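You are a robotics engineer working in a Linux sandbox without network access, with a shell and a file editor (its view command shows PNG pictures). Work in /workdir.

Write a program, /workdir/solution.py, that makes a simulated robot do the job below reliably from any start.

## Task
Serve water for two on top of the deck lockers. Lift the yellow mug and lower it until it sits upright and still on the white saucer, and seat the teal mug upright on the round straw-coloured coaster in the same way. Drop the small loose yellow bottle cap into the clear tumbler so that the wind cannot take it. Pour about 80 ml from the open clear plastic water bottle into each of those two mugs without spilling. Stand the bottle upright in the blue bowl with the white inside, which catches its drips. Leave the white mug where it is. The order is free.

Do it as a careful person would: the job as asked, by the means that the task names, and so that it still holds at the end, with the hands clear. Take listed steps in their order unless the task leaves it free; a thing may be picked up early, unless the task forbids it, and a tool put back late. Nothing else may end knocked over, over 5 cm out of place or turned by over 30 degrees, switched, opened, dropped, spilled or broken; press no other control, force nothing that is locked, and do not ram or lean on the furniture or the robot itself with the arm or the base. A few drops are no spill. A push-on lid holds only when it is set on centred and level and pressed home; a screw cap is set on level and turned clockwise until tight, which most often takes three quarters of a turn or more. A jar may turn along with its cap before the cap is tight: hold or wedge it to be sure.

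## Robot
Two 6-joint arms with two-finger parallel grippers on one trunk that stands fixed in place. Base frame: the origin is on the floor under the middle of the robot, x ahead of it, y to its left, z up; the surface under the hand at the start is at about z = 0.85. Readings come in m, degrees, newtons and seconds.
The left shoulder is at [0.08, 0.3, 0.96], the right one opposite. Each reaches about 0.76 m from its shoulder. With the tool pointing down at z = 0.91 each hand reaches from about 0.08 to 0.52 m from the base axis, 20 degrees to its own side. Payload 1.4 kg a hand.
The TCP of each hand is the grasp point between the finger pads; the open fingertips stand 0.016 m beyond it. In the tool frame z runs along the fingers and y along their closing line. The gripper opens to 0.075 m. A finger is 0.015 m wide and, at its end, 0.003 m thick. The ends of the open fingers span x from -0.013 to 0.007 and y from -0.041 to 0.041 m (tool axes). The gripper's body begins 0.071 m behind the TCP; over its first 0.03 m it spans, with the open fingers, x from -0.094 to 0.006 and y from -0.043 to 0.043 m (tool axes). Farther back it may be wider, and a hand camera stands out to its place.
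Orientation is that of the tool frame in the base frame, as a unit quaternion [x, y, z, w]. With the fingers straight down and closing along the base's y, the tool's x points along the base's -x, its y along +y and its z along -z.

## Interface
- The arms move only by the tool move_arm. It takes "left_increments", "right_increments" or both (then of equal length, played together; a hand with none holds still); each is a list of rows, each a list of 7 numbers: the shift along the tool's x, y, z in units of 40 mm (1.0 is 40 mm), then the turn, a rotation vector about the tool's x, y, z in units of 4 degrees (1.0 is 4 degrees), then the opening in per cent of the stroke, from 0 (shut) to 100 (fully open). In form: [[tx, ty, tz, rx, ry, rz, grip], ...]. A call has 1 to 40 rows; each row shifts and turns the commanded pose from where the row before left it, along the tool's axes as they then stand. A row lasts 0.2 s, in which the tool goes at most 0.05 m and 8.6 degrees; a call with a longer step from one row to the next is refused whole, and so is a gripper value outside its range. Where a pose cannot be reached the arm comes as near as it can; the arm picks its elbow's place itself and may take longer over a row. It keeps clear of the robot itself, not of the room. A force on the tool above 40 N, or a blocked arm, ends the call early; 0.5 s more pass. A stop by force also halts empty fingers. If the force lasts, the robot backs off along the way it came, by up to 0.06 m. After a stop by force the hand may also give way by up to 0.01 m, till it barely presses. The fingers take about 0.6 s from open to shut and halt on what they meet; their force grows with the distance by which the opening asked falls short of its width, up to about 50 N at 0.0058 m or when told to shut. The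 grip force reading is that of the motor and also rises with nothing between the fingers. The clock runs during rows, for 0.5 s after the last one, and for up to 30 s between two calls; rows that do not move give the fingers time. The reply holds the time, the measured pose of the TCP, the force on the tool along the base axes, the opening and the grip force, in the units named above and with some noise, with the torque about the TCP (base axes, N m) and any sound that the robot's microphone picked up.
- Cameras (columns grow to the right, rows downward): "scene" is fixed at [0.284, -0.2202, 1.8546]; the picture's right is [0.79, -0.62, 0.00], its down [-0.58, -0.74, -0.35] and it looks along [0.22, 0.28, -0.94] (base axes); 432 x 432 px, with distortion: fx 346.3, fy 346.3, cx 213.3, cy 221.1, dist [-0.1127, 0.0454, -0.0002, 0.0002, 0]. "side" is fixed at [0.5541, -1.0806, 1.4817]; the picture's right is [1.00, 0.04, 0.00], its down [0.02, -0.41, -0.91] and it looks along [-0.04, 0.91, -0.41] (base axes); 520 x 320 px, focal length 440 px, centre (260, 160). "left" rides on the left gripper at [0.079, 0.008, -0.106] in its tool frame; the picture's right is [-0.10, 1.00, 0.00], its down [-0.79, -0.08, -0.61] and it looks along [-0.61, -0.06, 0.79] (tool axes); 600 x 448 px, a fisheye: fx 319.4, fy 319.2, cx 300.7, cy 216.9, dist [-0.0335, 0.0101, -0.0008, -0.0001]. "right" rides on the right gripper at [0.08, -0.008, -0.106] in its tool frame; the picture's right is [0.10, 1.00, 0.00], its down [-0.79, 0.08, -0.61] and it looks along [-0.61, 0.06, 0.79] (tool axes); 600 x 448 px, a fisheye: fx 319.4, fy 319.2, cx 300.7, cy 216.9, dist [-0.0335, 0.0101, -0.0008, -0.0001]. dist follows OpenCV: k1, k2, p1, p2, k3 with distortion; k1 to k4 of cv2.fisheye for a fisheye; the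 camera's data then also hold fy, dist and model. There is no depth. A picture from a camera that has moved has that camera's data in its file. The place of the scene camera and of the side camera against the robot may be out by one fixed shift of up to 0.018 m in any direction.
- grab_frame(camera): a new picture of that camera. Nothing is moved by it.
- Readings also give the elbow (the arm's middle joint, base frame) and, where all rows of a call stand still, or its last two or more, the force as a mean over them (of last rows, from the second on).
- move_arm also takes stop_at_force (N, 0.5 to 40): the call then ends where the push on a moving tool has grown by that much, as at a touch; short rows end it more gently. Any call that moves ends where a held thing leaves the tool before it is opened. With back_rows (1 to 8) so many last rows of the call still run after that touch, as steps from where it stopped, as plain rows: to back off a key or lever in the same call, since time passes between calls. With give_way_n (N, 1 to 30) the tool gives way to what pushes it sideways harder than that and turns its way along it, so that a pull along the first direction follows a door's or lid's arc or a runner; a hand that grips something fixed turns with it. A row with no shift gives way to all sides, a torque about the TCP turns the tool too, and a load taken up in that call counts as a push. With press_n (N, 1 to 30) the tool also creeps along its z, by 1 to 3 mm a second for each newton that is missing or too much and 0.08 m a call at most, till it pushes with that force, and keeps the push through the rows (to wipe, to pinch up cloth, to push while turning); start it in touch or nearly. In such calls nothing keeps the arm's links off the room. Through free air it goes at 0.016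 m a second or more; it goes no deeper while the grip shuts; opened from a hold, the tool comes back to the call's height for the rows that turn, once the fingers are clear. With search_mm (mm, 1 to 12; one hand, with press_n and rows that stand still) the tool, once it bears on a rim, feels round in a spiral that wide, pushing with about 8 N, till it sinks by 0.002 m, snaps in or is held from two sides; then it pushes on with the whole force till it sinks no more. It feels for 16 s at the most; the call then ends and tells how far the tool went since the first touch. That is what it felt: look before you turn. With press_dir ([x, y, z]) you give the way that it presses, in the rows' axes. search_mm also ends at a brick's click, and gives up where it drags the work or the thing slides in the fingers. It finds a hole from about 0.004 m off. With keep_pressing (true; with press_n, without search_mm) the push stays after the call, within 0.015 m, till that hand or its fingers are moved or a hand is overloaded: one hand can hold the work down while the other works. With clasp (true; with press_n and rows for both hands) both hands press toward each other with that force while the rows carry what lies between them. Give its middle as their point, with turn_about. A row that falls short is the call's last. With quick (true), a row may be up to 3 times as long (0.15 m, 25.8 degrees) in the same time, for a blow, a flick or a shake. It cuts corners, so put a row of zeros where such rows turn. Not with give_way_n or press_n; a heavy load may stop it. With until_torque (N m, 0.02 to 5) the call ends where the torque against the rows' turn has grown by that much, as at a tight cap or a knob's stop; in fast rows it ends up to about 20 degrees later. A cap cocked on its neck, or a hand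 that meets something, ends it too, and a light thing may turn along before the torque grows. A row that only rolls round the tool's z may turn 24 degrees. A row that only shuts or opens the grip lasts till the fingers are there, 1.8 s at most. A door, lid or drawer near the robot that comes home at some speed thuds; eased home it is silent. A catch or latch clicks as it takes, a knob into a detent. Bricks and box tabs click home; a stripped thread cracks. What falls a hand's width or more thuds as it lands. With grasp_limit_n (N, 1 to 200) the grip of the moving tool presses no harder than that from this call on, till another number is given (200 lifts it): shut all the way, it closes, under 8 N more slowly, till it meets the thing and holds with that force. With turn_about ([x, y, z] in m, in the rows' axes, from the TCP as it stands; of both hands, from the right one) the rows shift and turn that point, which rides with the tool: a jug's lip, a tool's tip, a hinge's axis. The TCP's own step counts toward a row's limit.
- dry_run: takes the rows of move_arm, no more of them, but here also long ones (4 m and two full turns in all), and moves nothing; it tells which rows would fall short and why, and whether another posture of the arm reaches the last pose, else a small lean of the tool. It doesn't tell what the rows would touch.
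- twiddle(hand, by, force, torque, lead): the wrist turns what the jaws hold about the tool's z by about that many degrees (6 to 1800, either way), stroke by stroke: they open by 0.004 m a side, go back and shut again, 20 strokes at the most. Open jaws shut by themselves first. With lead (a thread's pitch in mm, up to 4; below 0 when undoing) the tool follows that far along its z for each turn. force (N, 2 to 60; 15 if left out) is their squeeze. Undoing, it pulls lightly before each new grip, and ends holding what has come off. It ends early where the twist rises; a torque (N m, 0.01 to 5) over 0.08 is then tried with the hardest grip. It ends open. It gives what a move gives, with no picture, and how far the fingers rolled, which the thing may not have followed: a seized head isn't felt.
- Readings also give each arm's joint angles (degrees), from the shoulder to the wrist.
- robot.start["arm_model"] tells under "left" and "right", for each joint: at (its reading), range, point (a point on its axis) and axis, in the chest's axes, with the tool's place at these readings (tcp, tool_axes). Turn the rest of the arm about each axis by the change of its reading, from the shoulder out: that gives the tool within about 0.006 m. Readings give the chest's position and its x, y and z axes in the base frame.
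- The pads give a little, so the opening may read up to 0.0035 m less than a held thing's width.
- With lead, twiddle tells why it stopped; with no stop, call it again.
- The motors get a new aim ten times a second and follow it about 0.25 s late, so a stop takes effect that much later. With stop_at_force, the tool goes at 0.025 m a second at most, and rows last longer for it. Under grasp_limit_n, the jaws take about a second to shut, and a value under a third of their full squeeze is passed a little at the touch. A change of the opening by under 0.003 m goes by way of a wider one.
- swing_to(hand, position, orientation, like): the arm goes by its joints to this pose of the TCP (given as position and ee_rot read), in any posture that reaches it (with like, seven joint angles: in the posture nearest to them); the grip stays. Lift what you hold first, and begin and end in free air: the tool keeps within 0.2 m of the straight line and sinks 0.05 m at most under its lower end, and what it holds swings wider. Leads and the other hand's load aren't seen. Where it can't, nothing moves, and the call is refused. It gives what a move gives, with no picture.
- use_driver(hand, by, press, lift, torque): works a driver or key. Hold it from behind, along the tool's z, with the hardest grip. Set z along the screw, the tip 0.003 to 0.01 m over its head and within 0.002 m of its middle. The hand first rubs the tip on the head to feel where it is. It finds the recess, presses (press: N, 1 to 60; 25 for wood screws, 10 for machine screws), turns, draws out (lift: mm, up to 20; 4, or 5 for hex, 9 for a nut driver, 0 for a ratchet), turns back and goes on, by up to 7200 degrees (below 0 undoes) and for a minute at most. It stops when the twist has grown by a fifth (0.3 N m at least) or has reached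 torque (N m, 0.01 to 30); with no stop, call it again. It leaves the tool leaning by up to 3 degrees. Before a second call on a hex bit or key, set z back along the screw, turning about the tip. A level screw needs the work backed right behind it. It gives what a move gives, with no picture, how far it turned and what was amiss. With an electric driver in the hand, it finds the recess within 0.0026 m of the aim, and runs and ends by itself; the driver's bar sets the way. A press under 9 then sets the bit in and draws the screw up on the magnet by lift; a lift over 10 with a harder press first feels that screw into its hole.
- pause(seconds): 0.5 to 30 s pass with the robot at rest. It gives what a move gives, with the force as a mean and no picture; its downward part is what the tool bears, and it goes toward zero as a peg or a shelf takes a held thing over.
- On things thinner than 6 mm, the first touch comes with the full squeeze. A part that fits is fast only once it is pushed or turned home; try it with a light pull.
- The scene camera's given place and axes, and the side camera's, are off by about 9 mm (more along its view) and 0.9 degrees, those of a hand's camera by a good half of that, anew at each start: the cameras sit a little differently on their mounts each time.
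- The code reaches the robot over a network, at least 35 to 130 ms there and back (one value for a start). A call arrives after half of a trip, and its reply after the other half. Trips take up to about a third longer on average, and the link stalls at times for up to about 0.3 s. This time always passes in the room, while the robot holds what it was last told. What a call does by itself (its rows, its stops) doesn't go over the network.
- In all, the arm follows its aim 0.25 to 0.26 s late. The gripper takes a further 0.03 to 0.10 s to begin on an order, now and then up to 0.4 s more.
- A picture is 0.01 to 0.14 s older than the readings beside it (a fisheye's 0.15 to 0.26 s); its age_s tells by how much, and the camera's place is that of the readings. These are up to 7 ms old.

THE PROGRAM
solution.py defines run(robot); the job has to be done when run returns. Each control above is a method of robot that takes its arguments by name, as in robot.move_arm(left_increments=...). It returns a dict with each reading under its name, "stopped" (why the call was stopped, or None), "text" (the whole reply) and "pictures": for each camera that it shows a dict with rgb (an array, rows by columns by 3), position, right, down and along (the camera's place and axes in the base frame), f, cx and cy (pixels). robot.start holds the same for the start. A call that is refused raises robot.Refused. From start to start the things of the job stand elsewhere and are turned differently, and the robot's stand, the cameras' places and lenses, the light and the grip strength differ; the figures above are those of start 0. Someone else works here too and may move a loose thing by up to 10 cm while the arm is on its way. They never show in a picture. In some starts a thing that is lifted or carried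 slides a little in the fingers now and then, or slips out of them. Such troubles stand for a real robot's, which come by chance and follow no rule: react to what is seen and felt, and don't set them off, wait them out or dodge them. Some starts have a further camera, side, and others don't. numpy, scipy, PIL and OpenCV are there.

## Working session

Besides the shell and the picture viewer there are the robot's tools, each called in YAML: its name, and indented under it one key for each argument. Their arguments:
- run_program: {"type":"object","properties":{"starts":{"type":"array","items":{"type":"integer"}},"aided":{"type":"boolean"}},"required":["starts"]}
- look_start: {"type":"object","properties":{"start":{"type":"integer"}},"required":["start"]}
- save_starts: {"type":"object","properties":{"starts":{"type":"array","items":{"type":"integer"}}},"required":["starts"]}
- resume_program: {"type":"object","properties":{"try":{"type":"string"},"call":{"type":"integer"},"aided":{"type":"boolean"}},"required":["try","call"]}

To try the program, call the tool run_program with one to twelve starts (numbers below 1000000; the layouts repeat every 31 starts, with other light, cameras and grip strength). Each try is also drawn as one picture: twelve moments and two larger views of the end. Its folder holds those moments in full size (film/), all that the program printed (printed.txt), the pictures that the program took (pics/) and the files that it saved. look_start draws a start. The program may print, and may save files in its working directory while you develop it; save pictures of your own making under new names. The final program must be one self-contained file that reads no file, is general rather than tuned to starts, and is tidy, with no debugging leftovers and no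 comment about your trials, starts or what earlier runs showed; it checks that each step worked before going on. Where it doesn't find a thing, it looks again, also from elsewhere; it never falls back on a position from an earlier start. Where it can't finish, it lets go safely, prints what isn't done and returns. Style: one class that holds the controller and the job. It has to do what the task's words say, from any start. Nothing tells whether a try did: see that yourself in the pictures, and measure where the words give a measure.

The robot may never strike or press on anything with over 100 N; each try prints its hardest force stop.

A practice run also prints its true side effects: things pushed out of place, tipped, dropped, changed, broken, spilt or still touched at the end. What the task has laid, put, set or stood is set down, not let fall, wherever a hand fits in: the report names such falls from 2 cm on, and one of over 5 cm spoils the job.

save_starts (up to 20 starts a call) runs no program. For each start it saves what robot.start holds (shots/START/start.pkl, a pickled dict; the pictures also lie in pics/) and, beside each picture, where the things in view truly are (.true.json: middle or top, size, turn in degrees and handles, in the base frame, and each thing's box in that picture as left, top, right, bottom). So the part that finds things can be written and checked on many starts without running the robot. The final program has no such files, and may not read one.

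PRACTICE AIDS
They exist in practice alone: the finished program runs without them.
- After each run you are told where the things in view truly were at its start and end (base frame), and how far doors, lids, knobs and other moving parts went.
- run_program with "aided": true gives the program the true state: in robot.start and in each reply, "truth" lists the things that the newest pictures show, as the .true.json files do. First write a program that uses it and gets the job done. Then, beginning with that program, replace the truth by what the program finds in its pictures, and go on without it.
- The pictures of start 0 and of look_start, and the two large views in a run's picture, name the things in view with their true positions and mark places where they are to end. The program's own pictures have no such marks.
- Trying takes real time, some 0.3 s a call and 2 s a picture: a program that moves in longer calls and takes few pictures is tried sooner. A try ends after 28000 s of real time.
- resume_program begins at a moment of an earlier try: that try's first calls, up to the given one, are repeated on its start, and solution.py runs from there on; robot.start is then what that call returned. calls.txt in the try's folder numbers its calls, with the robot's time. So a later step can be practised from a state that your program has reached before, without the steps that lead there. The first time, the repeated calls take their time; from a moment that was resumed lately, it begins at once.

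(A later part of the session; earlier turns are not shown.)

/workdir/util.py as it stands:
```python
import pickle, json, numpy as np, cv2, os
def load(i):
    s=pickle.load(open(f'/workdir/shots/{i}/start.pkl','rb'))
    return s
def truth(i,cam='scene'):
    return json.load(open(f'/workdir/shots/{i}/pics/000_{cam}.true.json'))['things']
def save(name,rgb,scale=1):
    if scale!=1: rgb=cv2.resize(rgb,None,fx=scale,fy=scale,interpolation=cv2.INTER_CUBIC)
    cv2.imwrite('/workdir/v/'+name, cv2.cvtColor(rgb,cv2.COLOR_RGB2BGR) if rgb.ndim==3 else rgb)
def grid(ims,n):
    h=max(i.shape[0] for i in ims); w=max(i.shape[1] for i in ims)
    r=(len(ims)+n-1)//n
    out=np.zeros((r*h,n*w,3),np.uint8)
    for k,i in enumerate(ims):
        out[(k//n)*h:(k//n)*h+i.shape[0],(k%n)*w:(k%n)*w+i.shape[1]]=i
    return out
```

View /workdir/v/g2.png

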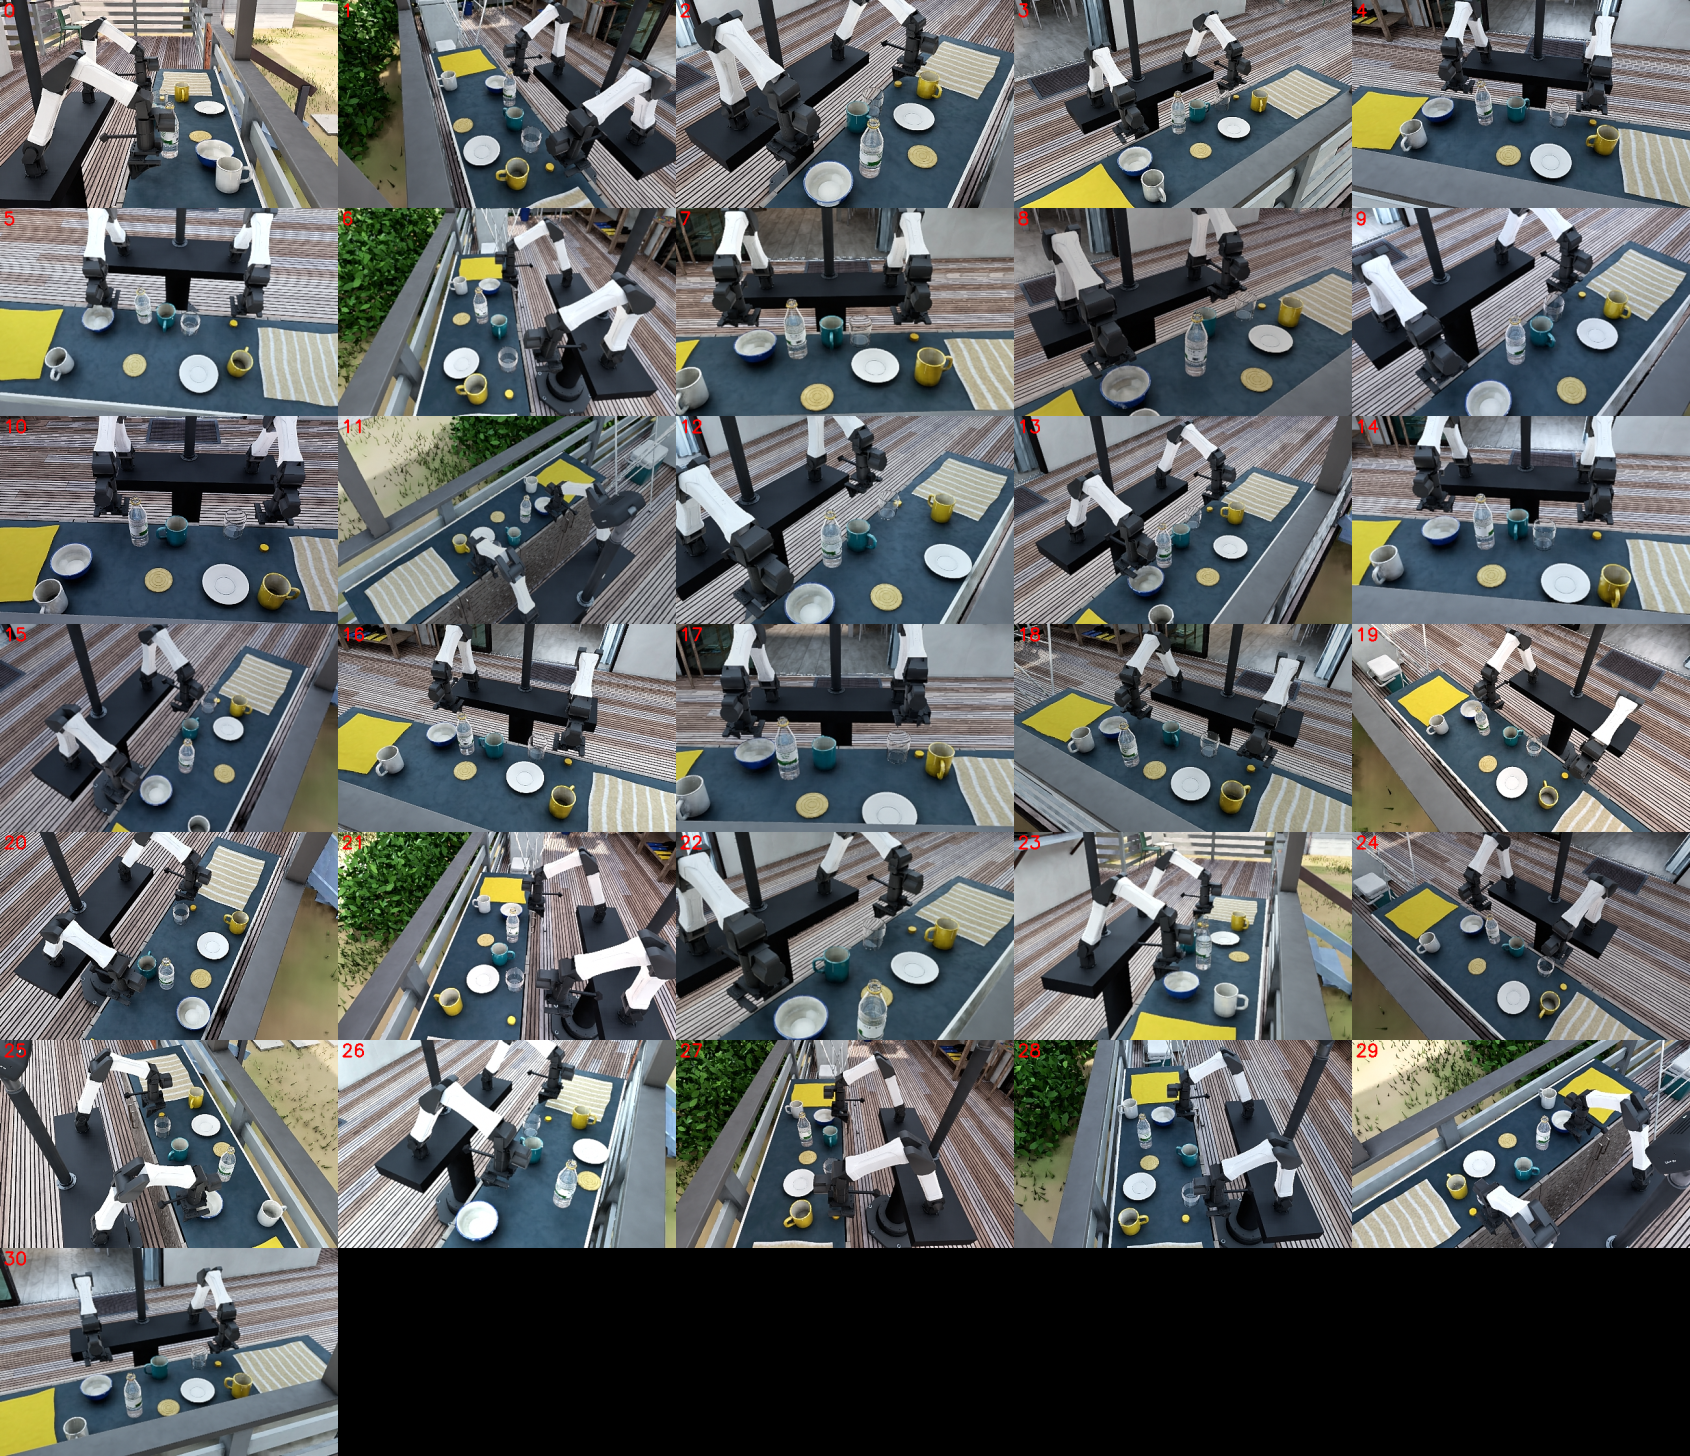

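```bash
cd /workdir; cat > k0.py <<'EOF'
from util import *
from scipy.spatial.transform import Rotation as Rot
np.set_printoptions(precision=4,suppress=True,linewidth=160)
def frames(m,q):
    R=np.eye(3);p=np.zeros(3);pts=[];ax=[]
    for a,pt,u,qq in zip(m['at'],m['point'],m['axis'],q):
        pt=np.array(pt);u=np.array(u)
        pts.append(R@pt+p);ax.append(R@u)
        if np.linalg.norm(u)<.5: continue
        Q=Rot.from_rotvec(u/np.linalg.norm(u)*np.radians(qq-a)).as_matrix()
        p=p+R@(pt-Q@pt);R=R@Q
    return np.array(pts),np.array(ax),R@np.array(m['tcp'])+p,R@np.array(m['tool_axes']).T
for i in [0,8,15]:
    s=load(i)
    for h in ['left','right']:
        m=s['arm_model'][h]
        pts,ax,tcp,R=frames(m,[0,0,0,90,0,90,0])
        print(i,h,m['range'] if i==0 else '');print(np.c_[pts,ax]);print(tcp,R.ravel())
for i in range(0,31,4):
    s=load(i)
    for h in ['left','right']:
        R=Rot.from_quat(s[h+'_ee_rot']).as_matrix();p=np.array(s[h+'_position']);c=s['pictures'][h]
        print(i,h,R.T@(c['position']-p),R.T@c['right'],R.T@c['along'])
EOF
python3 k0.py
```

```text
0 left [[-148.0, 173.0], [-88.0, 118.0], [0.0, 0.0], [2.0, 175.0], [-88.0, 88.0], [2.0, 178.0], [-118.0, 118.0]]
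[[ 0.06    0.3    -0.0409  0.      0.     -1.    ]
 [ 0.08    0.3     0.     -0.      1.      0.    ]
 [ 0.08    0.3     0.      0.      0.      0.    ]
 [ 0.08    0.3     0.264  -0.      1.     -0.    ]
 [ 0.325   0.3     0.324  -0.      1.     -0.    ]
 [ 0.3989  0.3001  0.3635 -0.0002 -0.      1.    ]
 [ 0.4343  0.3     0.324  -1.     -0.0001 -0.0001]]
[0.5652 0.3001 0.2801] [ 0.0001 -0.0001  1.     -0.0001  1.      0.0001 -1.     -0.0001  0.0001]
0 right [[-148.0, 173.0], [-88.0, 118.0], [0.0, 0.0], [2.0, 175.0], [-88.0, 88.0], [2.0, 178.0], [-118.0, 118.0]]
[[ 0.06   -0.3    -0.0409  0.      0.      1.    ]
 [ 0.08   -0.2999 -0.     -0.0001  1.      0.    ]
 [ 0.08   -0.2999  0.      0.      0.      0.    ]
 [ 0.08   -0.3     0.264  -0.0001  1.      0.    ]
 [ 0.325  -0.2999  0.324  -0.0001  1.     -0.    ]
 [ 0.399  -0.3     0.3635 -0.0001 -0.     -1.    ]
 [ 0.4343 -0.3     0.324   1.      0.0002 -0.0001]]
[ 0.5653 -0.3     0.28  ] [-0.0001 -0.0002  1.     -0.0001  1.      0.0002 -1.     -0.0001 -0.0001]
8 left 
[[ 0.06    0.3    -0.0409  0.      0.     -1.    ]
 [ 0.08    0.3     0.      0.      1.      0.    ]
 [ 0.08    0.3     0.      0.      0.      0.    ]
 [ 0.08    0.3     0.264   0.      1.      0.    ]
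 [ 0.3249  0.2999  0.324   0.      1.     -0.    ]
 [ 0.399   0.3     0.3635 -0.0001  0.      1.    ]
 [ 0.4342  0.3     0.3241 -1.      0.0001 -0.0001]]
[0.5653 0.3    0.2801] [ 0.0001  0.0001  1.     -0.0001  1.     -0.0001 -1.     -0.0001  0.0001]
8 right 
[[ 0.06   -0.3    -0.0409  0.      0.      1.    ]
 [ 0.08   -0.3     0.     -0.      1.      0.    ]
 [ 0.08   -0.3     0.      0.      0.      0.    ]
 [ 0.08   -0.3     0.264  -0.      1.     -0.    ]
 [ 0.3251 -0.2999  0.324  -0.      1.     -0.    ]
 [ 0.3991 -0.3     0.3634 -0.0001 -0.     -1.    ]
 [ 0.4344 -0.3     0.3239  1.     -0.     -0.0001]]
[ 0.5654 -0.3     0.2799] [-0.0001  0.      1.      0.0001  1.     -0.     -1.      0.0001 -0.0001]
15 left 
[[ 0.06    0.3    -0.0409  0.      0.     -1.    ]
 [ 0.08    0.3     0.      0.      1.      0.    ]
 [ 0.08    0.3     0.      0.      0.      0.    ]
 [ 0.08    0.2999  0.264   0.      1.      0.    ]
 [ 0.3251  0.3     0.324   0.      1.     -0.    ]
 [ 0.3991  0.3     0.3635  0.0001 -0.      1.    ]
 [ 0.4344  0.3     0.3239 -1.     -0.0001  0.    ]]
[0.5653 0.3    0.2799] [-0.0001 -0.0001  1.      0.0001  1.      0.0001 -1.      0.0001 -0.    ]
15 right 
[[ 0.06   -0.3    -0.0409  0.      0.      1.    ]
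 [ 0.08   -0.3     0.     -0.0001  1.      0.    ]
 [ 0.08   -0.3     0.      0.      0.      0.    ]
 [ 0.08   -0.3     0.264  -0.0001  1.     -0.    ]
 [ 0.3251 -0.3     0.324  -0.0001  1.     -0.    ]
 [ 0.399  -0.3     0.3635  0.0001  0.     -1.    ]
 [ 0.4344 -0.2999  0.324   1.      0.0002  0.    ]]
[ 0.5654 -0.3     0.2799] [ 0.     -0.0001  1.      0.      1.      0.0002 -1.     -0.      0.    ]
0 left [ 0.0803  0.0079 -0.1067] [-0.0983  0.9951  0.0016] [-0.6097 -0.0616  0.7903]
0 right [ 0.0785 -0.0076 -0.1061] [0.098  0.9952 0.0018] [-0.6092  0.0586  0.7908]
4 left [ 0.0791  0.0084 -0.1064] [-0.0992  0.9951 -0.0006] [-0.61   -0.0605  0.7901]
4 right [ 0.0801 -0.0084 -0.106 ] [ 0.0961  0.9953 -0.0013] [-0.6101  0.06    0.7901]
8 left [ 0.0792  0.0081 -0.1066] [-0.098   0.9952  0.0019] [-0.6098 -0.0615  0.7901]
8 right [ 0.08   -0.0079 -0.106 ] [ 0.0955  0.9954 -0.0006] [-0.6106  0.0589  0.7899]
12 left [ 0.0799  0.0083 -0.1067] [-0.0962  0.9954 -0.0017] [-0.6102 -0.0575  0.7902]
12 right [ 0.079  -0.0086 -0.1064] [ 0.0972  0.9953 -0.0013] [-0.6091  0.0605  0.7908]
16 left [ 0.08    0.0078 -0.1067] [-0.0981  0.9952 -0.0016] [-0.61   -0.0589  0.7902]
16 right [ 0.0788 -0.0078 -0.1062] [ 0.0981  0.9951 -0.0016] [-0.6082  0.0612  0.7915]
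20 left [ 0.0798  0.0082 -0.1069] [-0.0971  0.9953  0.001 ] [-0.6089 -0.0602  0.7909]
20 right [ 0.0789 -0.0084 -0.106 ] [0.0966 0.9953 0.0015] [-0.6094  0.0581  0.7908]
24 left [ 0.0796  0.0072 -0.1068] [-0.0974  0.9952 -0.0018] [-0.6075 -0.0581  0.7921]
24 right [ 0.0795 -0.0071 -0.1062] [ 0.0968  0.9952 -0.0005] [-0.6075  0.0596  0.792 ]
28 left [ 0.079   0.0077 -0.1067] [-0.0972  0.9952  0.0022] [-0.6088 -0.0611  0.7909]
28 right [ 0.0808 -0.0079 -0.1062] [ 0.0986  0.9951 -0.0016] [-0.6095  0.0617  0.7904]
```

```bash
cd /workdir; cat > lib0.py <<'EOF'
import numpy as np, cv2, pickle, time
from scipy.spatial.transform import Rotation as Rot
np.set_printoptions(precision=4,suppress=True,linewidth=160)
def ori(az,pitch,roll=0.):
    return Rot.from_euler('ZYZ',[az,90+pitch,roll],degrees=True).as_matrix()
def ik(hand,p,R):
    sg=1 if hand=='left' else -1
    w=np.asarray(p)-R@[0.044,0,0.1663]-[0.06,0.3*sg,0.96]
    a=np.arctan2(w[1],w[0]); r=np.hypot(w[0],w[1])-0.02
    L=Rot.from_euler('z',-a).as_matrix()@R
    z=L[:,2]
    yaw=np.arcsin(np.clip(z[1],-1,1)); pit=np.arctan2(-z[2],z[0])
    B=Rot.from_euler('YZY',[pit,yaw,np.pi/2]).as_matrix()
    M=B.T@L; roll=np.arctan2(M[1,0],M[0,0])
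    u=r-0.074*np.cos(pit); v=w[2]+0.074*np.sin(pit); d=np.hypot(u,v)
    l1,l2=0.264,np.hypot(.245,.06)
    if d>l1+l2: return None
    e=np.arccos(np.clip((d*d-l1*l1-l2*l2)/(2*l1*l2),-1,1))
    q2=np.arctan2(u,v)-np.arctan2(l2*np.sin(e),l1+l2*np.cos(e))
    q3=e+np.arctan2(.06,.245)
    q4=pit+np.pi/2-q2-q3
    return np.degrees([-sg*a,q2,0,q3,q4,np.pi/2+sg*yaw,-sg*roll])
class Exp:
    def __init__(s,robot):
        s.r=robot; s.last=robot.start; s.log=[]; s.cmd={}; s.grip={'left':100,'right':100}; s.truth={}
        for h in ('left','right'): s.cmd[h]=s.pose(h)
        s.note('start',robot.start)
    def pose(s,h):
        return np.array(s.last[h+'_position']),Rot.from_quat(s.last[h+'_ee_rot']).as_matrix()
    def note(s,tag,rep):
        if 'left_position' in rep: s.last=rep
        s.log.append((tag,dict(s.cmd),rep))
        return rep
    def dump(s,name='log.pkl'):
        pickle.dump(s.log,open(name,'wb'))
    def rows(s,h,path,grip):
        p,R=s.cmd[h]; out=[]
        for p1,R1 in path:
            out.append(list(R.T@(p1-p)/0.04)+list(np.degrees(Rot.from_matrix(R.T@R1).as_rotvec())/4)+[grip]); p,R=p1,R1
        return [[float(x) for x in r] for r in out]
    def line(s,h,p1,R1,step=0.03,turn=6,n=None):
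        p,R=s.cmd[h]; p1=np.array(p1,float)
        if R1 is None: R1=R
        rv=Rot.from_matrix(R.T@R1).as_rotvec()
        n=n or int(max(1,np.ceil(np.linalg.norm(p1-p)/step),np.ceil(np.degrees(np.linalg.norm(rv))/turn)))
        return [(p+(p1-p)*k/n,R@Rot.from_rotvec(rv*k/n).as_matrix()) for k in range(1,n+1)]
    def play(s,h,path,grip=None,tag='move',**kw):
        if grip is not None: s.grip[h]=grip
        for i in range(0,len(path),40):
            part=path[i:i+40]
            rows=s.rows(h,part,s.grip[h]); s.cmd[h]=part[-1]
            t=time.time()
            rep=s.note(tag,s.r.move_arm(**{h+'_increments':rows},**kw))
            p,R=s.pose(h)
            print(tag,h,'t',rep['t'],'real %.1f'%(time.time()-t),'err',(p-s.cmd[h][0])*1000,np.degrees(Rot.from_matrix(R@s.cmd[h][1].T).as_rotvec()).round(1),'F',rep[h+'_wrist_force'],'T',rep[h+'_ft_torque'],'w',rep[h+'_width'],rep[h+'_gripper_force'],rep['stopped'],list(rep.get('pictures',{})))
            if rep['stopped']: print(rep['text']); break
        return rep
    def go(s,h,p,R=None,grip=None,step=0.03,turn=6,n=None,tag='move',**kw):
        return s.play(h,s.line(h,p,R,step,turn,n),grip,tag,**kw)
    def snap(s,cam,tag='snap'):
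        t=time.time(); rep=s.note(tag,s.r.grab_frame(camera=cam))
        for t_ in rep.get('truth',[]): s.truth[t_['name']+str(len([1]))]=t_
        print(tag,cam,'real %.1f'%(time.time()-t))
        return rep
EOF
cat > e1.py <<'EOF'
def run(robot):
    e=Exp(robot)
    print(robot.start.keys())
    for h in ('left','right'):
        print(ik(h,*e.pose(h)),robot.start[h+'_joint angles'])
    try:
        for h,sg in (('left',1),('right',-1)):
            p,R=e.cmd[h]
            rep=e.go(h,[0.28,0.3*sg,1.0],ori(0,90))
            print(rep['text']); print(rep.keys())
            for k in range(2): e.go(h,e.cmd[h][0],n=2)
            rep=e.go(h,[0.40,0.3*sg,1.15],ori(-20*sg,80))
            print(ik(h,*e.pose(h)),rep[h+'_joint angles'])
        for c in ('left','right','scene','side'): rep=e.snap(c)
        print(rep['text']); print(rep.keys()); print(rep.get('truth'))
        for h,sg in (('left',1),('right',-1)):
            rep=e.go(h,[0.40,0.3*sg,1.2],ori(-20*sg,90)); e.snap(h)
            print(ik(h,*e.pose(h)),rep[h+'_joint angles'])
        h='right'; b=np.array([0.508,-0.164,0.96]); az=np.degrees(np.arctan2(b[1]+.3,b[0]-.06)); d=ori(az,0)[:,2]
        e.go(h,b-d*0.14+[0,0,0.1],ori(az,30)); e.snap(h)
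        e.go(h,b-d*0.12,ori(az,0)); e.snap(h); e.snap('side')
        e.go(h,b-d*0.07,ori(az,0)); e.snap(h); e.snap('side')
        print(robot.pause(seconds=1)['text'])
        print(robot.dry_run(right_increments=[[0,0,20,0,0,0,100]])['text'])
    finally:
        e.dump()
EOF
cat lib0.py e1.py > solution.py
```

```text
(no output)
```

run_program:
  starts: [0]
  aided: true

```text
start 0: the program ran to its end; ended at 18 s after 26 calls; force stops 0; side effects: none; picture: runs/003_start0/film.png
truly, at the start (base frame, m): mug middle [0.423, 0.082, 0.894], turned 3.0 degrees; woven coaster middle [0.632, -0.032, 0.852], turned -5.0 degrees; lid middle [0.45, 0.354, 0.856], turned 0.0 degrees; deck tumbler middle [0.444, 0.228, 0.896], turned -92.0 degrees; mug middle [0.555, 0.338, 0.894], turned -84.0 degrees; saucer middle [0.692, 0.228, 0.86], turned -95.0 degrees; picnic water bottle middle [0.508, -0.164, 0.956], turned -52.0 degrees; bowl middle [0.669, -0.211, 0.879], turned -90.0 degrees; mug middle [0.719, -0.336, 0.894], turned 0.0 degrees; deck cloth middle [0.581, -0.621, 0.853]; beaker middle [0.543, -0.245, 0.513], turned -89.0 degrees; towel locker door middle [0.369, 0.255, 0.47], turned to 0.0 degrees (shut 0.0, open 95.0); game locker door middle [0.369, -0.195, 0.47], turned to 0.0 degrees (shut 0.0, open 95.0); picnic mat middle [0.579, 0.629, 0.852]; steel boule middle [0.546, -0.141, 0.496], turned -90.0 degrees
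truly, at the end (base frame, m): mug middle [0.423, 0.082, 0.894], turned 3.0 degrees; woven coaster middle [0.632, -0.032, 0.852], turned -5.0 degrees; lid middle [0.45, 0.354, 0.856], turned 0.0 degrees; deck tumbler middle [0.444, 0.228, 0.896], turned -92.0 degrees; mug middle [0.555, 0.338, 0.894], turned -84.0 degrees; saucer middle [0.692, 0.228, 0.86], turned -95.0 degrees; picnic water bottle middle [0.508, -0.164, 0.956], turned -52.0 degrees; bowl middle [0.669, -0.211, 0.879], turned -90.0 degrees; mug middle [0.719, -0.336, 0.894], turned 0.0 degrees; game locker door middle [0.369, -0.195, 0.47], turned to 0.0 degrees (shut 0.0, open 95.0)
truly, parts that move: towel locker door turns from 0 (shut) to 95 (open) degrees: 0 at the start, 0 to 0 on the way, 0 at the end; game locker door turns from 0 (shut) to 95 (open) degrees: 0 at the start, 0 to 0 on the way, 0 at the end
 [0.15, 0.148, 0.02], 'yaw': -95.0, 'tilt': 0, 'foot_top_z': [0.85, 0.87]}, {'name': 'picnic water bottle', 'centre': [0.508, -0.164, 0.956], 'size': [0.064, 0.064, 0.213], 'yaw': -52.0, 'tilt': 0, 'foot_top_z': [0.85, 1.063]}, {'name': 'bowl', 'centre': [0.669, -0.211, 0.879], 'size': [0.136, 0.133, 0.059], 'yaw': -90.0, 'tilt': 0, 'foot_top_z': [0.85, 0.909]}, {'name': 'mug', 'centre': [0.719, -0.336, 0.894], 'size': [0.117, 0.078, 0.088], 'yaw': 0.0, 'tilt': 0, 'foot_top_z': [0.85, 0.938], 'handles': [[0.77, -0.336, 0.9]]}]
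move left t 10.3 real 1.0 err [ -84.1    1.1 -155.7] [-0.8 -3.2 14.1] F [-3.5, 1.3, -2.3] T [0.04, -0.03, 0.05] w 0.0749 0.0 None []
snap left real 1.6
[ 0.4386  4.7049  0.     84.4418 87.5418 89.6269 -5.4014] [0.4, 4.7, 0.0, 84.5, 87.5, 89.6, -5.4]
move right t 11.1 real 1.1 err [ -84.1   -2.  -156.4] [  0.8  -3.1 -14.1] F [-3.7, 0.3, -2.5] T [-0.03, -0.01, 0.0] w 0.0749 0.1 None []
snap right real 1.6
[ 0.2639  4.7679  0.     84.5515 87.4847 89.6221 -5.5763] [0.3, 4.8, 0.0, 84.4, 87.6, 89.7, -5.5]
move right t 13.9 real 3.5 err [ -51.0367    4.7674 -152.4   ] [  1.2  -2.9 -13.7] F [-1.0, -2.7, 2.7] T [-0.08, 0.17, 0.1] w 0.0749 0.0 None []
snap right real 2.2
move right t 14.9 real 1.3 err [-63.0743   1.9578 -77.3   ] [ -2.6  19.5 -13.5] F [0.4, -1.1, 3.6] T [0.02, 0.08, 0.04] w 0.0749 0.2 None []
snap right real 2.0
snap side real 0.7
move right t 16.0 real 1.4 err [-68.2184 -13.2663 -96.9   ] [ -3.3  19.8 -13.9] F [-3.7, 0.5, 2.4] T [0.01, 0.05, -0.1] w 0.0749 0.1 None []
snap right real 1.7
snap side real 0.7
t: 17.8
left_position: [0.3161, 0.3009, 1.0444]
left_ee_rot: [0.051, 0.998, -0.002, 0.029]
left_wrist_force: [-1.9, 0.6, -2.4]
left_mean force: [-2.53, 0.5, -1.85]
left_ft_torque: [0.05, -0.05, 0.01]
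left_width: 0.0749
left_gripper_force: 0.1
left_joint angles: [0.4, 4.7, 0.0, 84.4, 87.5, 89.6, -5.4]
left_elbow: [0.1027, 0.3009, 1.224]
right_position: [0.3729, -0.1977, 0.8631]
right_ee_rot: [-0.019, 0.819, 0.015, 0.573]
right_wrist_force: [-3.0, -0.8, 3.1]
right_mean force: [-2.76, 0.04, 2.79]
right_ft_torque: [0.01, 0.09, -0.03]
right_width: 0.0749
right_gripper_force: 0.1
right_joint angles: [29.0, 3.2, 0.0, 168.9, -60.1, 114.5, 9.7]
right_elbow: [0.0901, -0.286, 1.2255]
chest position: [-0.0002, 0.0001, 0.9601]
chest axes: [[1.0, 0.0, 0.0], [0.0, 1.0, 0.0], [0.0, 0.0, 1.0]]
right hand would fall short: row 1 (row 1: the arm is stretched; short by 0.368 m and 0.0 degrees; no clear posture reaches the last pose from here)
```

```bash
cd /workdir; ls runs/003_start0 runs/003_start0/*/; cut -c1-260 runs/003_start0/printed.txt | grep -v '^\(left_\|right_\|chest\)' | head -40; cat runs/003_start0/calls.txt | cut -c1-200 | head
```

```text
runs/003_start0:
calls.txt
film
film.png
log.pkl
pics
printed.txt
solution.py

runs/003_start0/film/:
00_0s.png
01_0s.png
02_6s.png
03_6s.png
04_6s.png
05_9s.png
06_9s.png
07_15s.png
08_15s.png
09_15s.png
10_18s.png
11_18s.png

runs/003_start0/pics/:
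000_left.json
000_left.png
000_right.json
000_right.png
000_scene.json
000_scene.png
000_side.json
000_side.png
010_left.json
010_left.png
011_right.json
011_right.png
012_scene.json
012_scene.png
013_side.json
013_side.png
015_left.json
015_left.png
017_right.json
017_right.png
019_right.json
019_right.png
022_right.json
022_right.png
023_side.json
023_side.png
025_right.json
025_right.png
026_side.json
026_side.png
dict_keys(['stopped', 'text', 't', 'left_position', 'left_ee_rot', 'left_wrist_force', 'left_ft_torque', 'left_width', 'left_gripper_force', 'left_joint angles', 'left_elbow', 'right_position', 'right_ee_rot', 'right_wrist_force', 'right_ft_torque', 'right_wid
[ -0.2631   7.9301   0.     118.0412  54.3747  89.5432  -0.2645] [-0.3, 7.9, 0.0, 118.1, 54.3, 89.5, -0.3]
[ 0.0845 26.7928  0.     93.3546 59.852  90.3438 -0.2593] [0.1, 26.8, 0.0, 93.3, 59.9, 90.4, -0.3]
move left t 1.4 real 1.9 err [-1.1 -0.7 -3.7] [-0.3  0.8 -0.1] F [-0.7, 2.1, -4.1] T [-0.01, -0.05, -0.02] w 0.0749 0.1 None []
t: 1.4
left joints allow a turn about the tool's z of: [120.0, -120.0]
dict_keys(['stopped', 'text', 't', 'left_position', 'left_ee_rot', 'left_wrist_force', 'left_ft_torque', 'left_width', 'left_gripper_force', 'left_joint angles', 'left_elbow', 'right_position', 'right_ee_rot', 'right_wrist_force', 'right_ft_torque', 'right_wid
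move left t 2.4 real 1.1 err [-1.  -0.7 -3.8] [-0.3  0.8 -0.1] F [-0.7, 1.2, -1.9] T [-0.06, -0.05, -0.04] w 0.0749 0.2 None []
move left t 3.3 real 1.1 err [-1.  -0.7 -3.7] [-0.3  0.8 -0.1] F [-1.0, -0.3, -1.2] T [-0.01, -0.04, -0.04] w 0.0749 0.0 None []
move left t 4.5 real 1.5 err [ -84.3    1.2 -105.9] [ 1.4  6.5 14.2] F [-1.6, 0.1, -1.1] T [0.06, -0.03, -0.01] w 0.0749 0.2 None []
[ 0.4037  4.65    0.     84.5484 87.4897 89.6282 -5.3218] [0.3, 4.7, 0.0, 84.5, 87.5, 89.6, -5.4]
move right t 6.2 real 2.2 err [ 2.7 -0.6 -1.5] [-0.3  0.1  0.3] F [2.7, 0.1, 0.8] T [0.0, -0.07, 0.04] w 0.0749 0.0 None []
t: 6.2
right joints allow a turn about the tool's z of: [120.0, -120.0]
dict_keys(['stopped', 'text', 't', 'left_position', 'left_ee_rot', 'left_wrist_force', 'left_ft_torque', 'left_width', 'left_gripper_force', 'left_joint angles', 'left_elbow', 'right_position', 'right_ee_rot', 'right_wrist_force', 'right_ft_torque', 'right_wid
move right t 7.2 real 1.4 err [ 2.1 -0.4 -1.3] [-0.3  0.3  0.3] F [1.6, -0.6, 0.8] T [-0.01, -0.01, 0.02] w 0.0749 0.0 None []
move right t 8.1 real 1.1 err [ 2.1 -0.4 -1.3] [-0.3  0.3  0.3] F [2.2, 0.3, -0.1] T [-0.01, -0.07, 0.0] w 0.0749 0.1 None []
move right t 9.3 real 1.5 err [ -84.1   -2.1 -106.5] [ -1.6   6.7 -14.1] F [-3.9, 0.4, -3.3] T [-0.02, -0.05, -0.06] w 0.0749 0.1 None []
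[ 0.3133  4.8611  0.     84.4886 87.5633 89.7445 -5.5306] [0.3, 4.8, 0.0, 84.5, 87.6, 89.7, -5.5]
snap left real 1.5
snap right real 1.5
snap scene real 0.8
snap side real 0.6
taken
dict_keys(['stopped', 'text', 'taken', 'truth', 'pictures'])
[{'name': 'mug', 'centre': [0.423, 0.082, 0.894], 'size': [0.117, 0.078, 0.088], 'yaw': 3.0, 'tilt': 0, 'foot_top_z': [0.85, 0.938], 'handles': [[0.474, 0.084, 0.9]]}, {'name': 'woven coaster', 'centre': [0.632, -0.032, 0.852], 'size': [0.094, 0.094, 0.005], '
move left t 10.3 real 1.0 err [ -84.1    1.1 -155.7] [-0.8 -3.2 14.1] F [-3.5, 1.3, -2.3] T [0.04, -0.03, 0.05] w 0.0749 0.0 None []
snap left real 1.6
[ 0.4386  4.7049  0.     84.4418 87.5418 89.6269 -5.4014] [0.4, 4.7, 0.0, 84.5, 87.5, 89.6, -5.4]
move right t 11.1 real 1.1 err [ -84.1   -2.  -156.4] [  0.8  -3.1 -14.1] F [-3.7, 0.3, -2.5] T [-0.03, -0.01, 0.0] w 0.0749 0.1 None []
snap right real 1.6
[ 0.2639  4.7679  0.     84.5515 87.4847 89.6221 -5.5763] [0.3, 4.8, 0.0, 84.4, 87.6, 89.7, -5.5]
move right t 13.9 real 3.5 err [ -51.0367    4.7674 -152.4   ] [  1.2  -2.9 -13.7] F [-1.0, -2.7, 2.7] T [-0.08, 0.17, 0.1] w 0.0749 0.0 None []
snap right real 2.2
move right t 14.9 real 1.3 err [-63.0743   1.9578 -77.3   ] [ -2.6  19.5 -13.5] F [0.4, -1.1, 3.6] T [0.02, 0.08, 0.04] w 0.0749 0.2 None []
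snap right real 2.0
snap side real 0.7
move right t 16.0 real 1.4 err [-68.2184 -13.2663 -96.9   ] [ -3.3  19.8 -13.9] F [-3.7, 0.5, 2.4] T [0.01, 0.05, -0.1] w 0.0749 0.1 None []
snap right real 1.7
snap side real 0.7
1 1.4 s move_arm
2 2.4 s move_arm
3 3.3 s move_arm
4 4.5 s move_arm
5 6.2 s move_arm
6 7.2 s move_arm
7 8.1 s move_arm
8 9.3 s move_arm
9 9.3 s grab_frame
10 9.4 s grab_frame
```

```bash
cd /workdir; python3 -c "
import pickle
from util import *
L=pickle.load(open('runs/003_start0/log.pkl','rb'))
print(L[4][2]['text']); print({k:v for k,v in L[4][2].items() if k not in ('text','truth')})
ims=[r['pictures'][c]['rgb'] for t,cm,r in L[1:] for c in r.get('pictures',{})]
save('a.png',grid([ims[i] for i in (0,1,6,7)],2),1.4)
"
```

```text
t: 4.5
left_position: [0.3157, 0.3012, 1.0441]
left_ee_rot: [0.05, 0.998, -0.002, 0.029]
left_wrist_force: [-1.6, 0.1, -1.1]
left_ft_torque: [0.06, -0.03, -0.01]
left_width: 0.0749
left_gripper_force: 0.2
left_joint angles: [0.3, 4.7, 0.0, 84.5, 87.5, 89.6, -5.4]
left_elbow: [0.1027, 0.3009, 1.224]
left hand out of reach, approached as far as the arm can: row 3 (row 3: joint 4 at its end (1 is at the shoulder); short by 0.024 m and 3.0 degrees)
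right_position: [0.397, -0.3006, 0.8842]
right_ee_rot: [-0.003, 1.0, -0.003, 0.0]
right_wrist_force: [0.3, -0.1, 0.0]
right_ft_torque: [-0.01, 0.01, 0.01]
right_width: 0.0749
right_gripper_force: 0.1
right_joint angles: [0.1, 26.8, 0.0, 93.3, 59.9, 90.4, -0.3]
right_elbow: [0.1965, -0.2999, 1.197]
left joints allow a turn about the tool's z of: [120.0, -130.0]
chest position: [-0.0002, 0.0001, 0.9601]
chest axes: [[1.0, 0.0, 0.0], [0.0, 1.0, 0.0], [0.0, 0.0, 1.0]]
{'stopped': None, 't': 4.5, 'left_position': [0.3157, 0.3012, 1.0441], 'left_ee_rot': [0.05, 0.998, -0.002, 0.029], 'left_wrist_force': [-1.6, 0.1, -1.1], 'left_ft_torque': [0.06, -0.03, -0.01], 'left_width': 0.0749, 'left_gripper_force': 0.2, 'left_joint angles': [0.3, 4.7, 0.0, 84.5, 87.5, 89.6, -5.4], 'left_elbow': [0.1027, 0.3009, 1.224], 'left hand out of reach, approached as far as the arm can': 'row 3 (row 3: joint 4 at its end (1 is at the shoulder); short by 0.024 m and 3.0 degrees)', 'right_position': [0.397, -0.3006, 0.8842], 'right_ee_rot': [-0.003, 1.0, -0.003, 0.0], 'right_wrist_force': [0.3, -0.1, 0.0], 'right_ft_torque': [-0.01, 0.01, 0.01], 'right_width': 0.0749, 'right_gripper_force': 0.1, 'right_joint angles': [0.1, 26.8, 0.0, 93.3, 59.9, 90.4, -0.3], 'right_elbow': [0.1965, -0.2999, 1.197], "left joints allow a turn about the tool's z of": [120.0, -130.0], 'chest position': [-0.0002, 0.0001, 0.9601], 'chest axes': [[1.0, 0.0, 0.0], [0.0, 1.0, 0.0], [0.0, 0.0, 1.0]], 'pictures': {}}
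```

View /workdir/v/a.png

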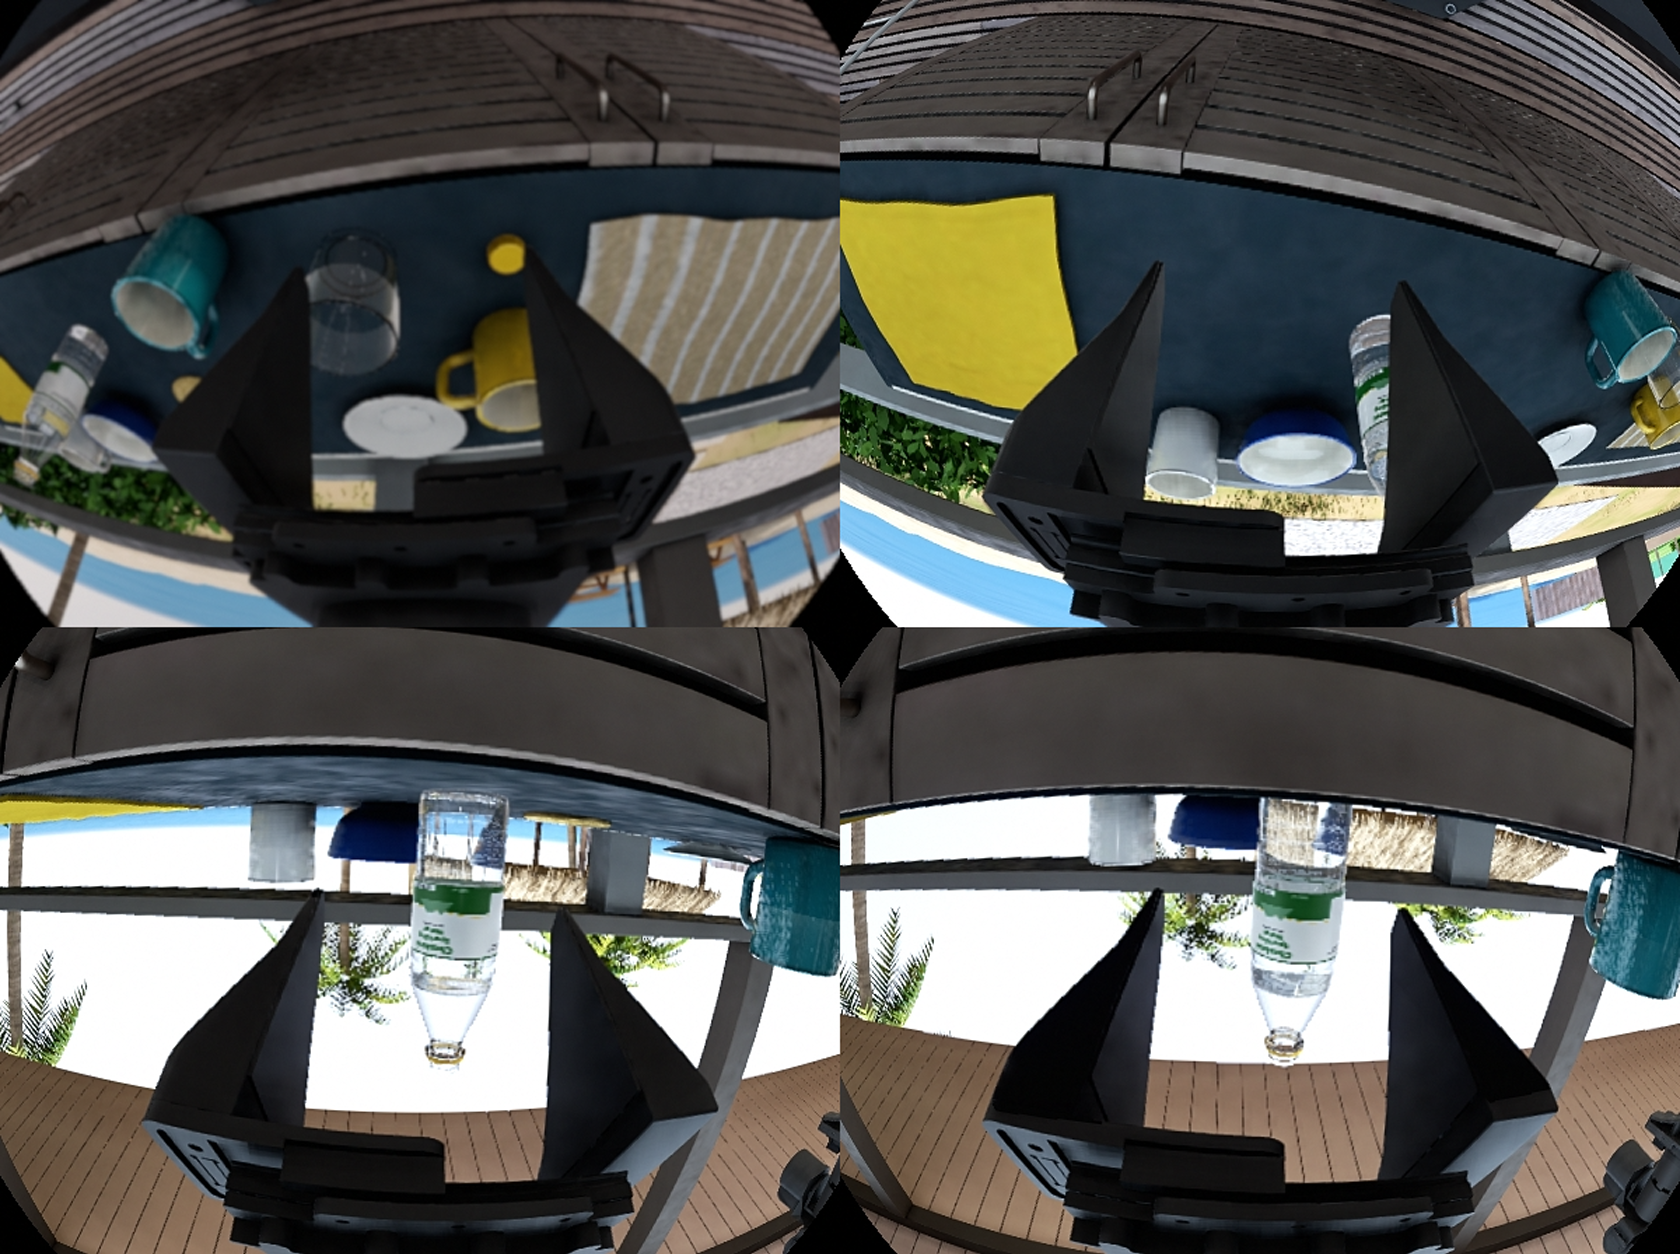

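```bash
cd /workdir; cat >> lib0.py <<'EOF'
LO=np.array([-148,-88,0,2,-87,3,-117.]);HI=np.array([148,118,0,174,87,177,117.])
def ok(q): return q is not None and np.all(q>=LO) and np.all(q<=HI)
def fk(hand,q):
    sg=1 if hand=='left' else -1
    a,q2,_,q3,q4,yaw,roll=np.radians(q); a=-sg*a; yaw=sg*(yaw-np.pi/2); roll=-sg*roll
    Y=lambda t:Rot.from_euler('y',t).as_matrix()
    A=Rot.from_euler('z',a).as_matrix(); pit=q2+q3+q4-np.pi/2
    w=np.array([.02,0,0])+Y(q2)@[0,0,.264]+Y(q2+q3)@[-.06,0,.245]+Y(pit)@[.074,0,0]
    R=A@Rot.from_euler('YZYZ',[pit,yaw,np.pi/2,roll]).as_matrix()
    return np.array([.06,.3*sg,.96])+A@w+R@[.044,0,.1663],R
def jgo(s,h,p,R,grip=None,tag='jmove',step=0.04,turn=7):
    q0=ik(h,*s.cmd[h]); q1=ik(h,np.array(p,float),R)
    assert ok(q1),(h,p,q1)
    n=1
    while True:
        path=[fk(h,q0+(q1-q0)*k/n) for k in range(1,n+1)]
        r=np.array(s.rows(h,path,0))
        if np.linalg.norm(r[:,:3],axis=1).max()*.04<step and np.linalg.norm(r[:,3:6],axis=1).max()*4<turn: break
        n+=1
    return s.play(h,path,grip,tag)
Exp.jgo=jgo
_play=Exp.play
def play(s,h,path,*a,**k):
    for p,R in path: assert ok(ik(h,p,R)),('unreachable',h,p,ik(h,p,R))
    return _play(s,h,path,*a,**k)
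Exp.play=play
def polar(h,az,r,z):
    sg=1 if h=='left' else -1
    return np.array([.06+r*np.cos(np.radians(az)),.3*sg+r*np.sin(np.radians(az)),z])
EOF
python3 -c "
from lib0 import *
for h in ('left','right'):
    q=np.array([10,20,0,90,30,70,40.]); print(ik(h,*fk(h,q)))
for z in (0.87,0.93,1.0,1.05,1.1,1.15,1.2,1.25,1.3):
    print(z,[ (r, [f(p for p in range(-40,120,2) if ok(ik('left',polar('left',0,r,z),ori(0,p)))) for f in (lambda g:min(g,default=None),lambda g:max(g,default=None))]) for r in (.2,.3,.35,.4,.45,.5,.55,.6,.65,.7,.73)])
"

```

```text
Traceback (most recent call last):
  File "<string>", line 4, in <module>
    q=np.array([10,20,0,90,30,70,40.]); print(ik(h,*fk(h,q)))
                                                    ~~^^^^^
  File "/workdir/lib0.py", line 73, in fk
    R=A@Rot.from_euler('YZYZ',[pit,yaw,np.pi/2,roll]).as_matrix()
        ~~~~~~~~~~~~~~^^^^^^^^^^^^^^^^^^^^^^^^^^^^^^^
  File "scipy/spatial/transform/_rotation.pyx", line 1413, in scipy.spatial.transform._rotation.Rotation.from_euler
ValueError: Expected axis specification to be a non-empty string of upto 3 characters, got YZYZ
```

```bash
cd /workdir; sed -i "s/R=A@Rot.from_euler('YZYZ',\[pit,yaw,np.pi\/2,roll\]).as_matrix()/R=A@Y(pit)@Rot.from_euler('ZYZ',[yaw,np.pi\/2,roll]).as_matrix()/" lib0.py
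python3 -c "
from lib0 import *
for h in ('left','right'):
    q=np.array([10,20,0,90,30,70,40.]); print(ik(h,*fk(h,q)))
for z in (0.87,0.93,1.0,1.05,1.1,1.15,1.2,1.25,1.3):
    print(z,' '.join('%.2f:%s..%s'%(r, *[f(p for p in range(-40,120,2) if ok(ik('left',polar('left',0,r,z),ori(0,p)))) for f in (lambda g:min(g,default='-'),lambda g:max(g,default='-'))]) for r in (.2,.3,.35,.4,.45,.5,.55,.6,.65,.7,.73)))
"

```

```text
[10. 20.  0. 90. 30. 70. 40.]
[10. 20.  0. 90. 30. 70. 40.]
0.87 0.20:38..118 0.30:24..118 0.35:12..110 0.40:10..102 0.45:6..92 0.50:2..82 0.55:-2..70 0.60:-8..58 0.65:-16..48 0.70:-40..34 0.73:-32..26
0.93 0.20:22..118 0.30:14..108 0.35:2..100 0.40:0..94 0.45:-2..86 0.50:-4..76 0.55:-8..66 0.60:-14..54 0.65:-20..44 0.70:-32..30 0.73:-38..22
1.0 0.20:14..98 0.30:0..94 0.35:-10..88 0.40:-10..84 0.45:-10..76 0.50:-14..68 0.55:-16..58 0.60:-20..48 0.65:-26..36 0.70:-38..24 0.73:-40..16
1.05 0.20:6..82 0.30:-12..82 0.35:-18..80 0.40:-18..74 0.45:-18..68 0.50:-20..60 0.55:-22..50 0.60:-26..42 0.65:-32..30 0.70:-40..20 0.73:-40..10
1.1 0.20:-4..70 0.30:-24..72 0.35:-26..70 0.40:-24..66 0.45:-24..60 0.50:-26..52 0.55:-28..44 0.60:-32..34 0.65:-38..24 0.70:-40..12 0.73:-40..4
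1.15 0.20:-16..58 0.30:-38..60 0.35:-34..60 0.40:-32..56 0.45:-32..52 0.50:-32..44 0.55:-34..36 0.60:-38..26 0.65:-40..18 0.70:-40..6 0.73:-40..-4
1.2 0.20:-40..46 0.30:-40..50 0.35:-40..50 0.40:-38..46 0.45:-38..40 0.50:-38..34 0.55:-40..26 0.60:-40..18 0.65:-40..10 0.70:-40..-4 0.73:-40..-16
1.25 0.20:-40..36 0.30:-40..40 0.35:-40..40 0.40:-40..36 0.45:-40..30 0.50:-40..24 0.55:-40..18 0.60:-40..10 0.65:-40..0 0.70:-40..-14 0.73:-..-
1.3 0.20:-40..26 0.30:-40..30 0.35:-40..28 0.40:-40..24 0.45:-40..20 0.50:-40..14 0.55:-40..8 0.60:-40..0 0.65:-40..-10 0.70:-38..-36 0.73:-..-
```

```bash
cd /workdir; cat > e2.py <<'EOF'
def view(e,h,az,r,z,pitch,roll,yaw=0):
    while not ok(ik(h,polar(h,az,r,z),ori(az+yaw,pitch,roll))): pitch-=2
    e.jgo(h,polar(h,az,r,z),ori(az+yaw,pitch,roll)); e.snap(h,'view')
def run(robot):
    e=Exp(robot)
    try:
        for h,sg in (('left',1),('right',-1)):
            e.go(h,[0.28,0.3*sg,0.97],ori(0,90))
            view(e,h,30*sg,0.25,1.1,70,0)
        for c in ('scene','side'): e.snap(c)
        for h,sg in (('left',1),('right',-1)):
            view(e,h,-10*sg,0.3,1.1,70,0)
            view(e,h,-35*sg,0.35,1.12,65,0)
            view(e,h,-20*sg,0.5,1.12,55,0)
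            e.snap('scene'); e.snap('side')
            view(e,h,0,0.45,1.12,60,100*sg)
            view(e,h,-30*sg,0.5,1.12,60,100*sg)
            view(e,h,-30*sg,0.5,1.12,60,-100*sg)
            view(e,h,-20*sg,0.6,1.12,60,-100*sg)
            e.snap('scene'); e.snap('side')
            if h=='left':
                view(e,h,-5,0.55,1.0,60,0)
                view(e,h,-10,0.4,1.0,80,0)
                view(e,h,-30,0.4,1.0,80,0)
            view(e,h,30*sg,0.25,1.1,70,0)
        h='right'; b=np.array([0.508,-0.164,0.975]); az=np.degrees(np.arctan2(b[1]+.3,b[0]-.06)); d=ori(az,0)[:,2]
        e.jgo(h,b-d*0.12,ori(az,30)); e.snap(h)
        e.go(h,b-d*0.07,ori(az,10)); e.snap(h); e.snap('side')
    finally:
        e.dump()
EOF
cat lib0.py e2.py > solution.py
```

```text
(no output)
```

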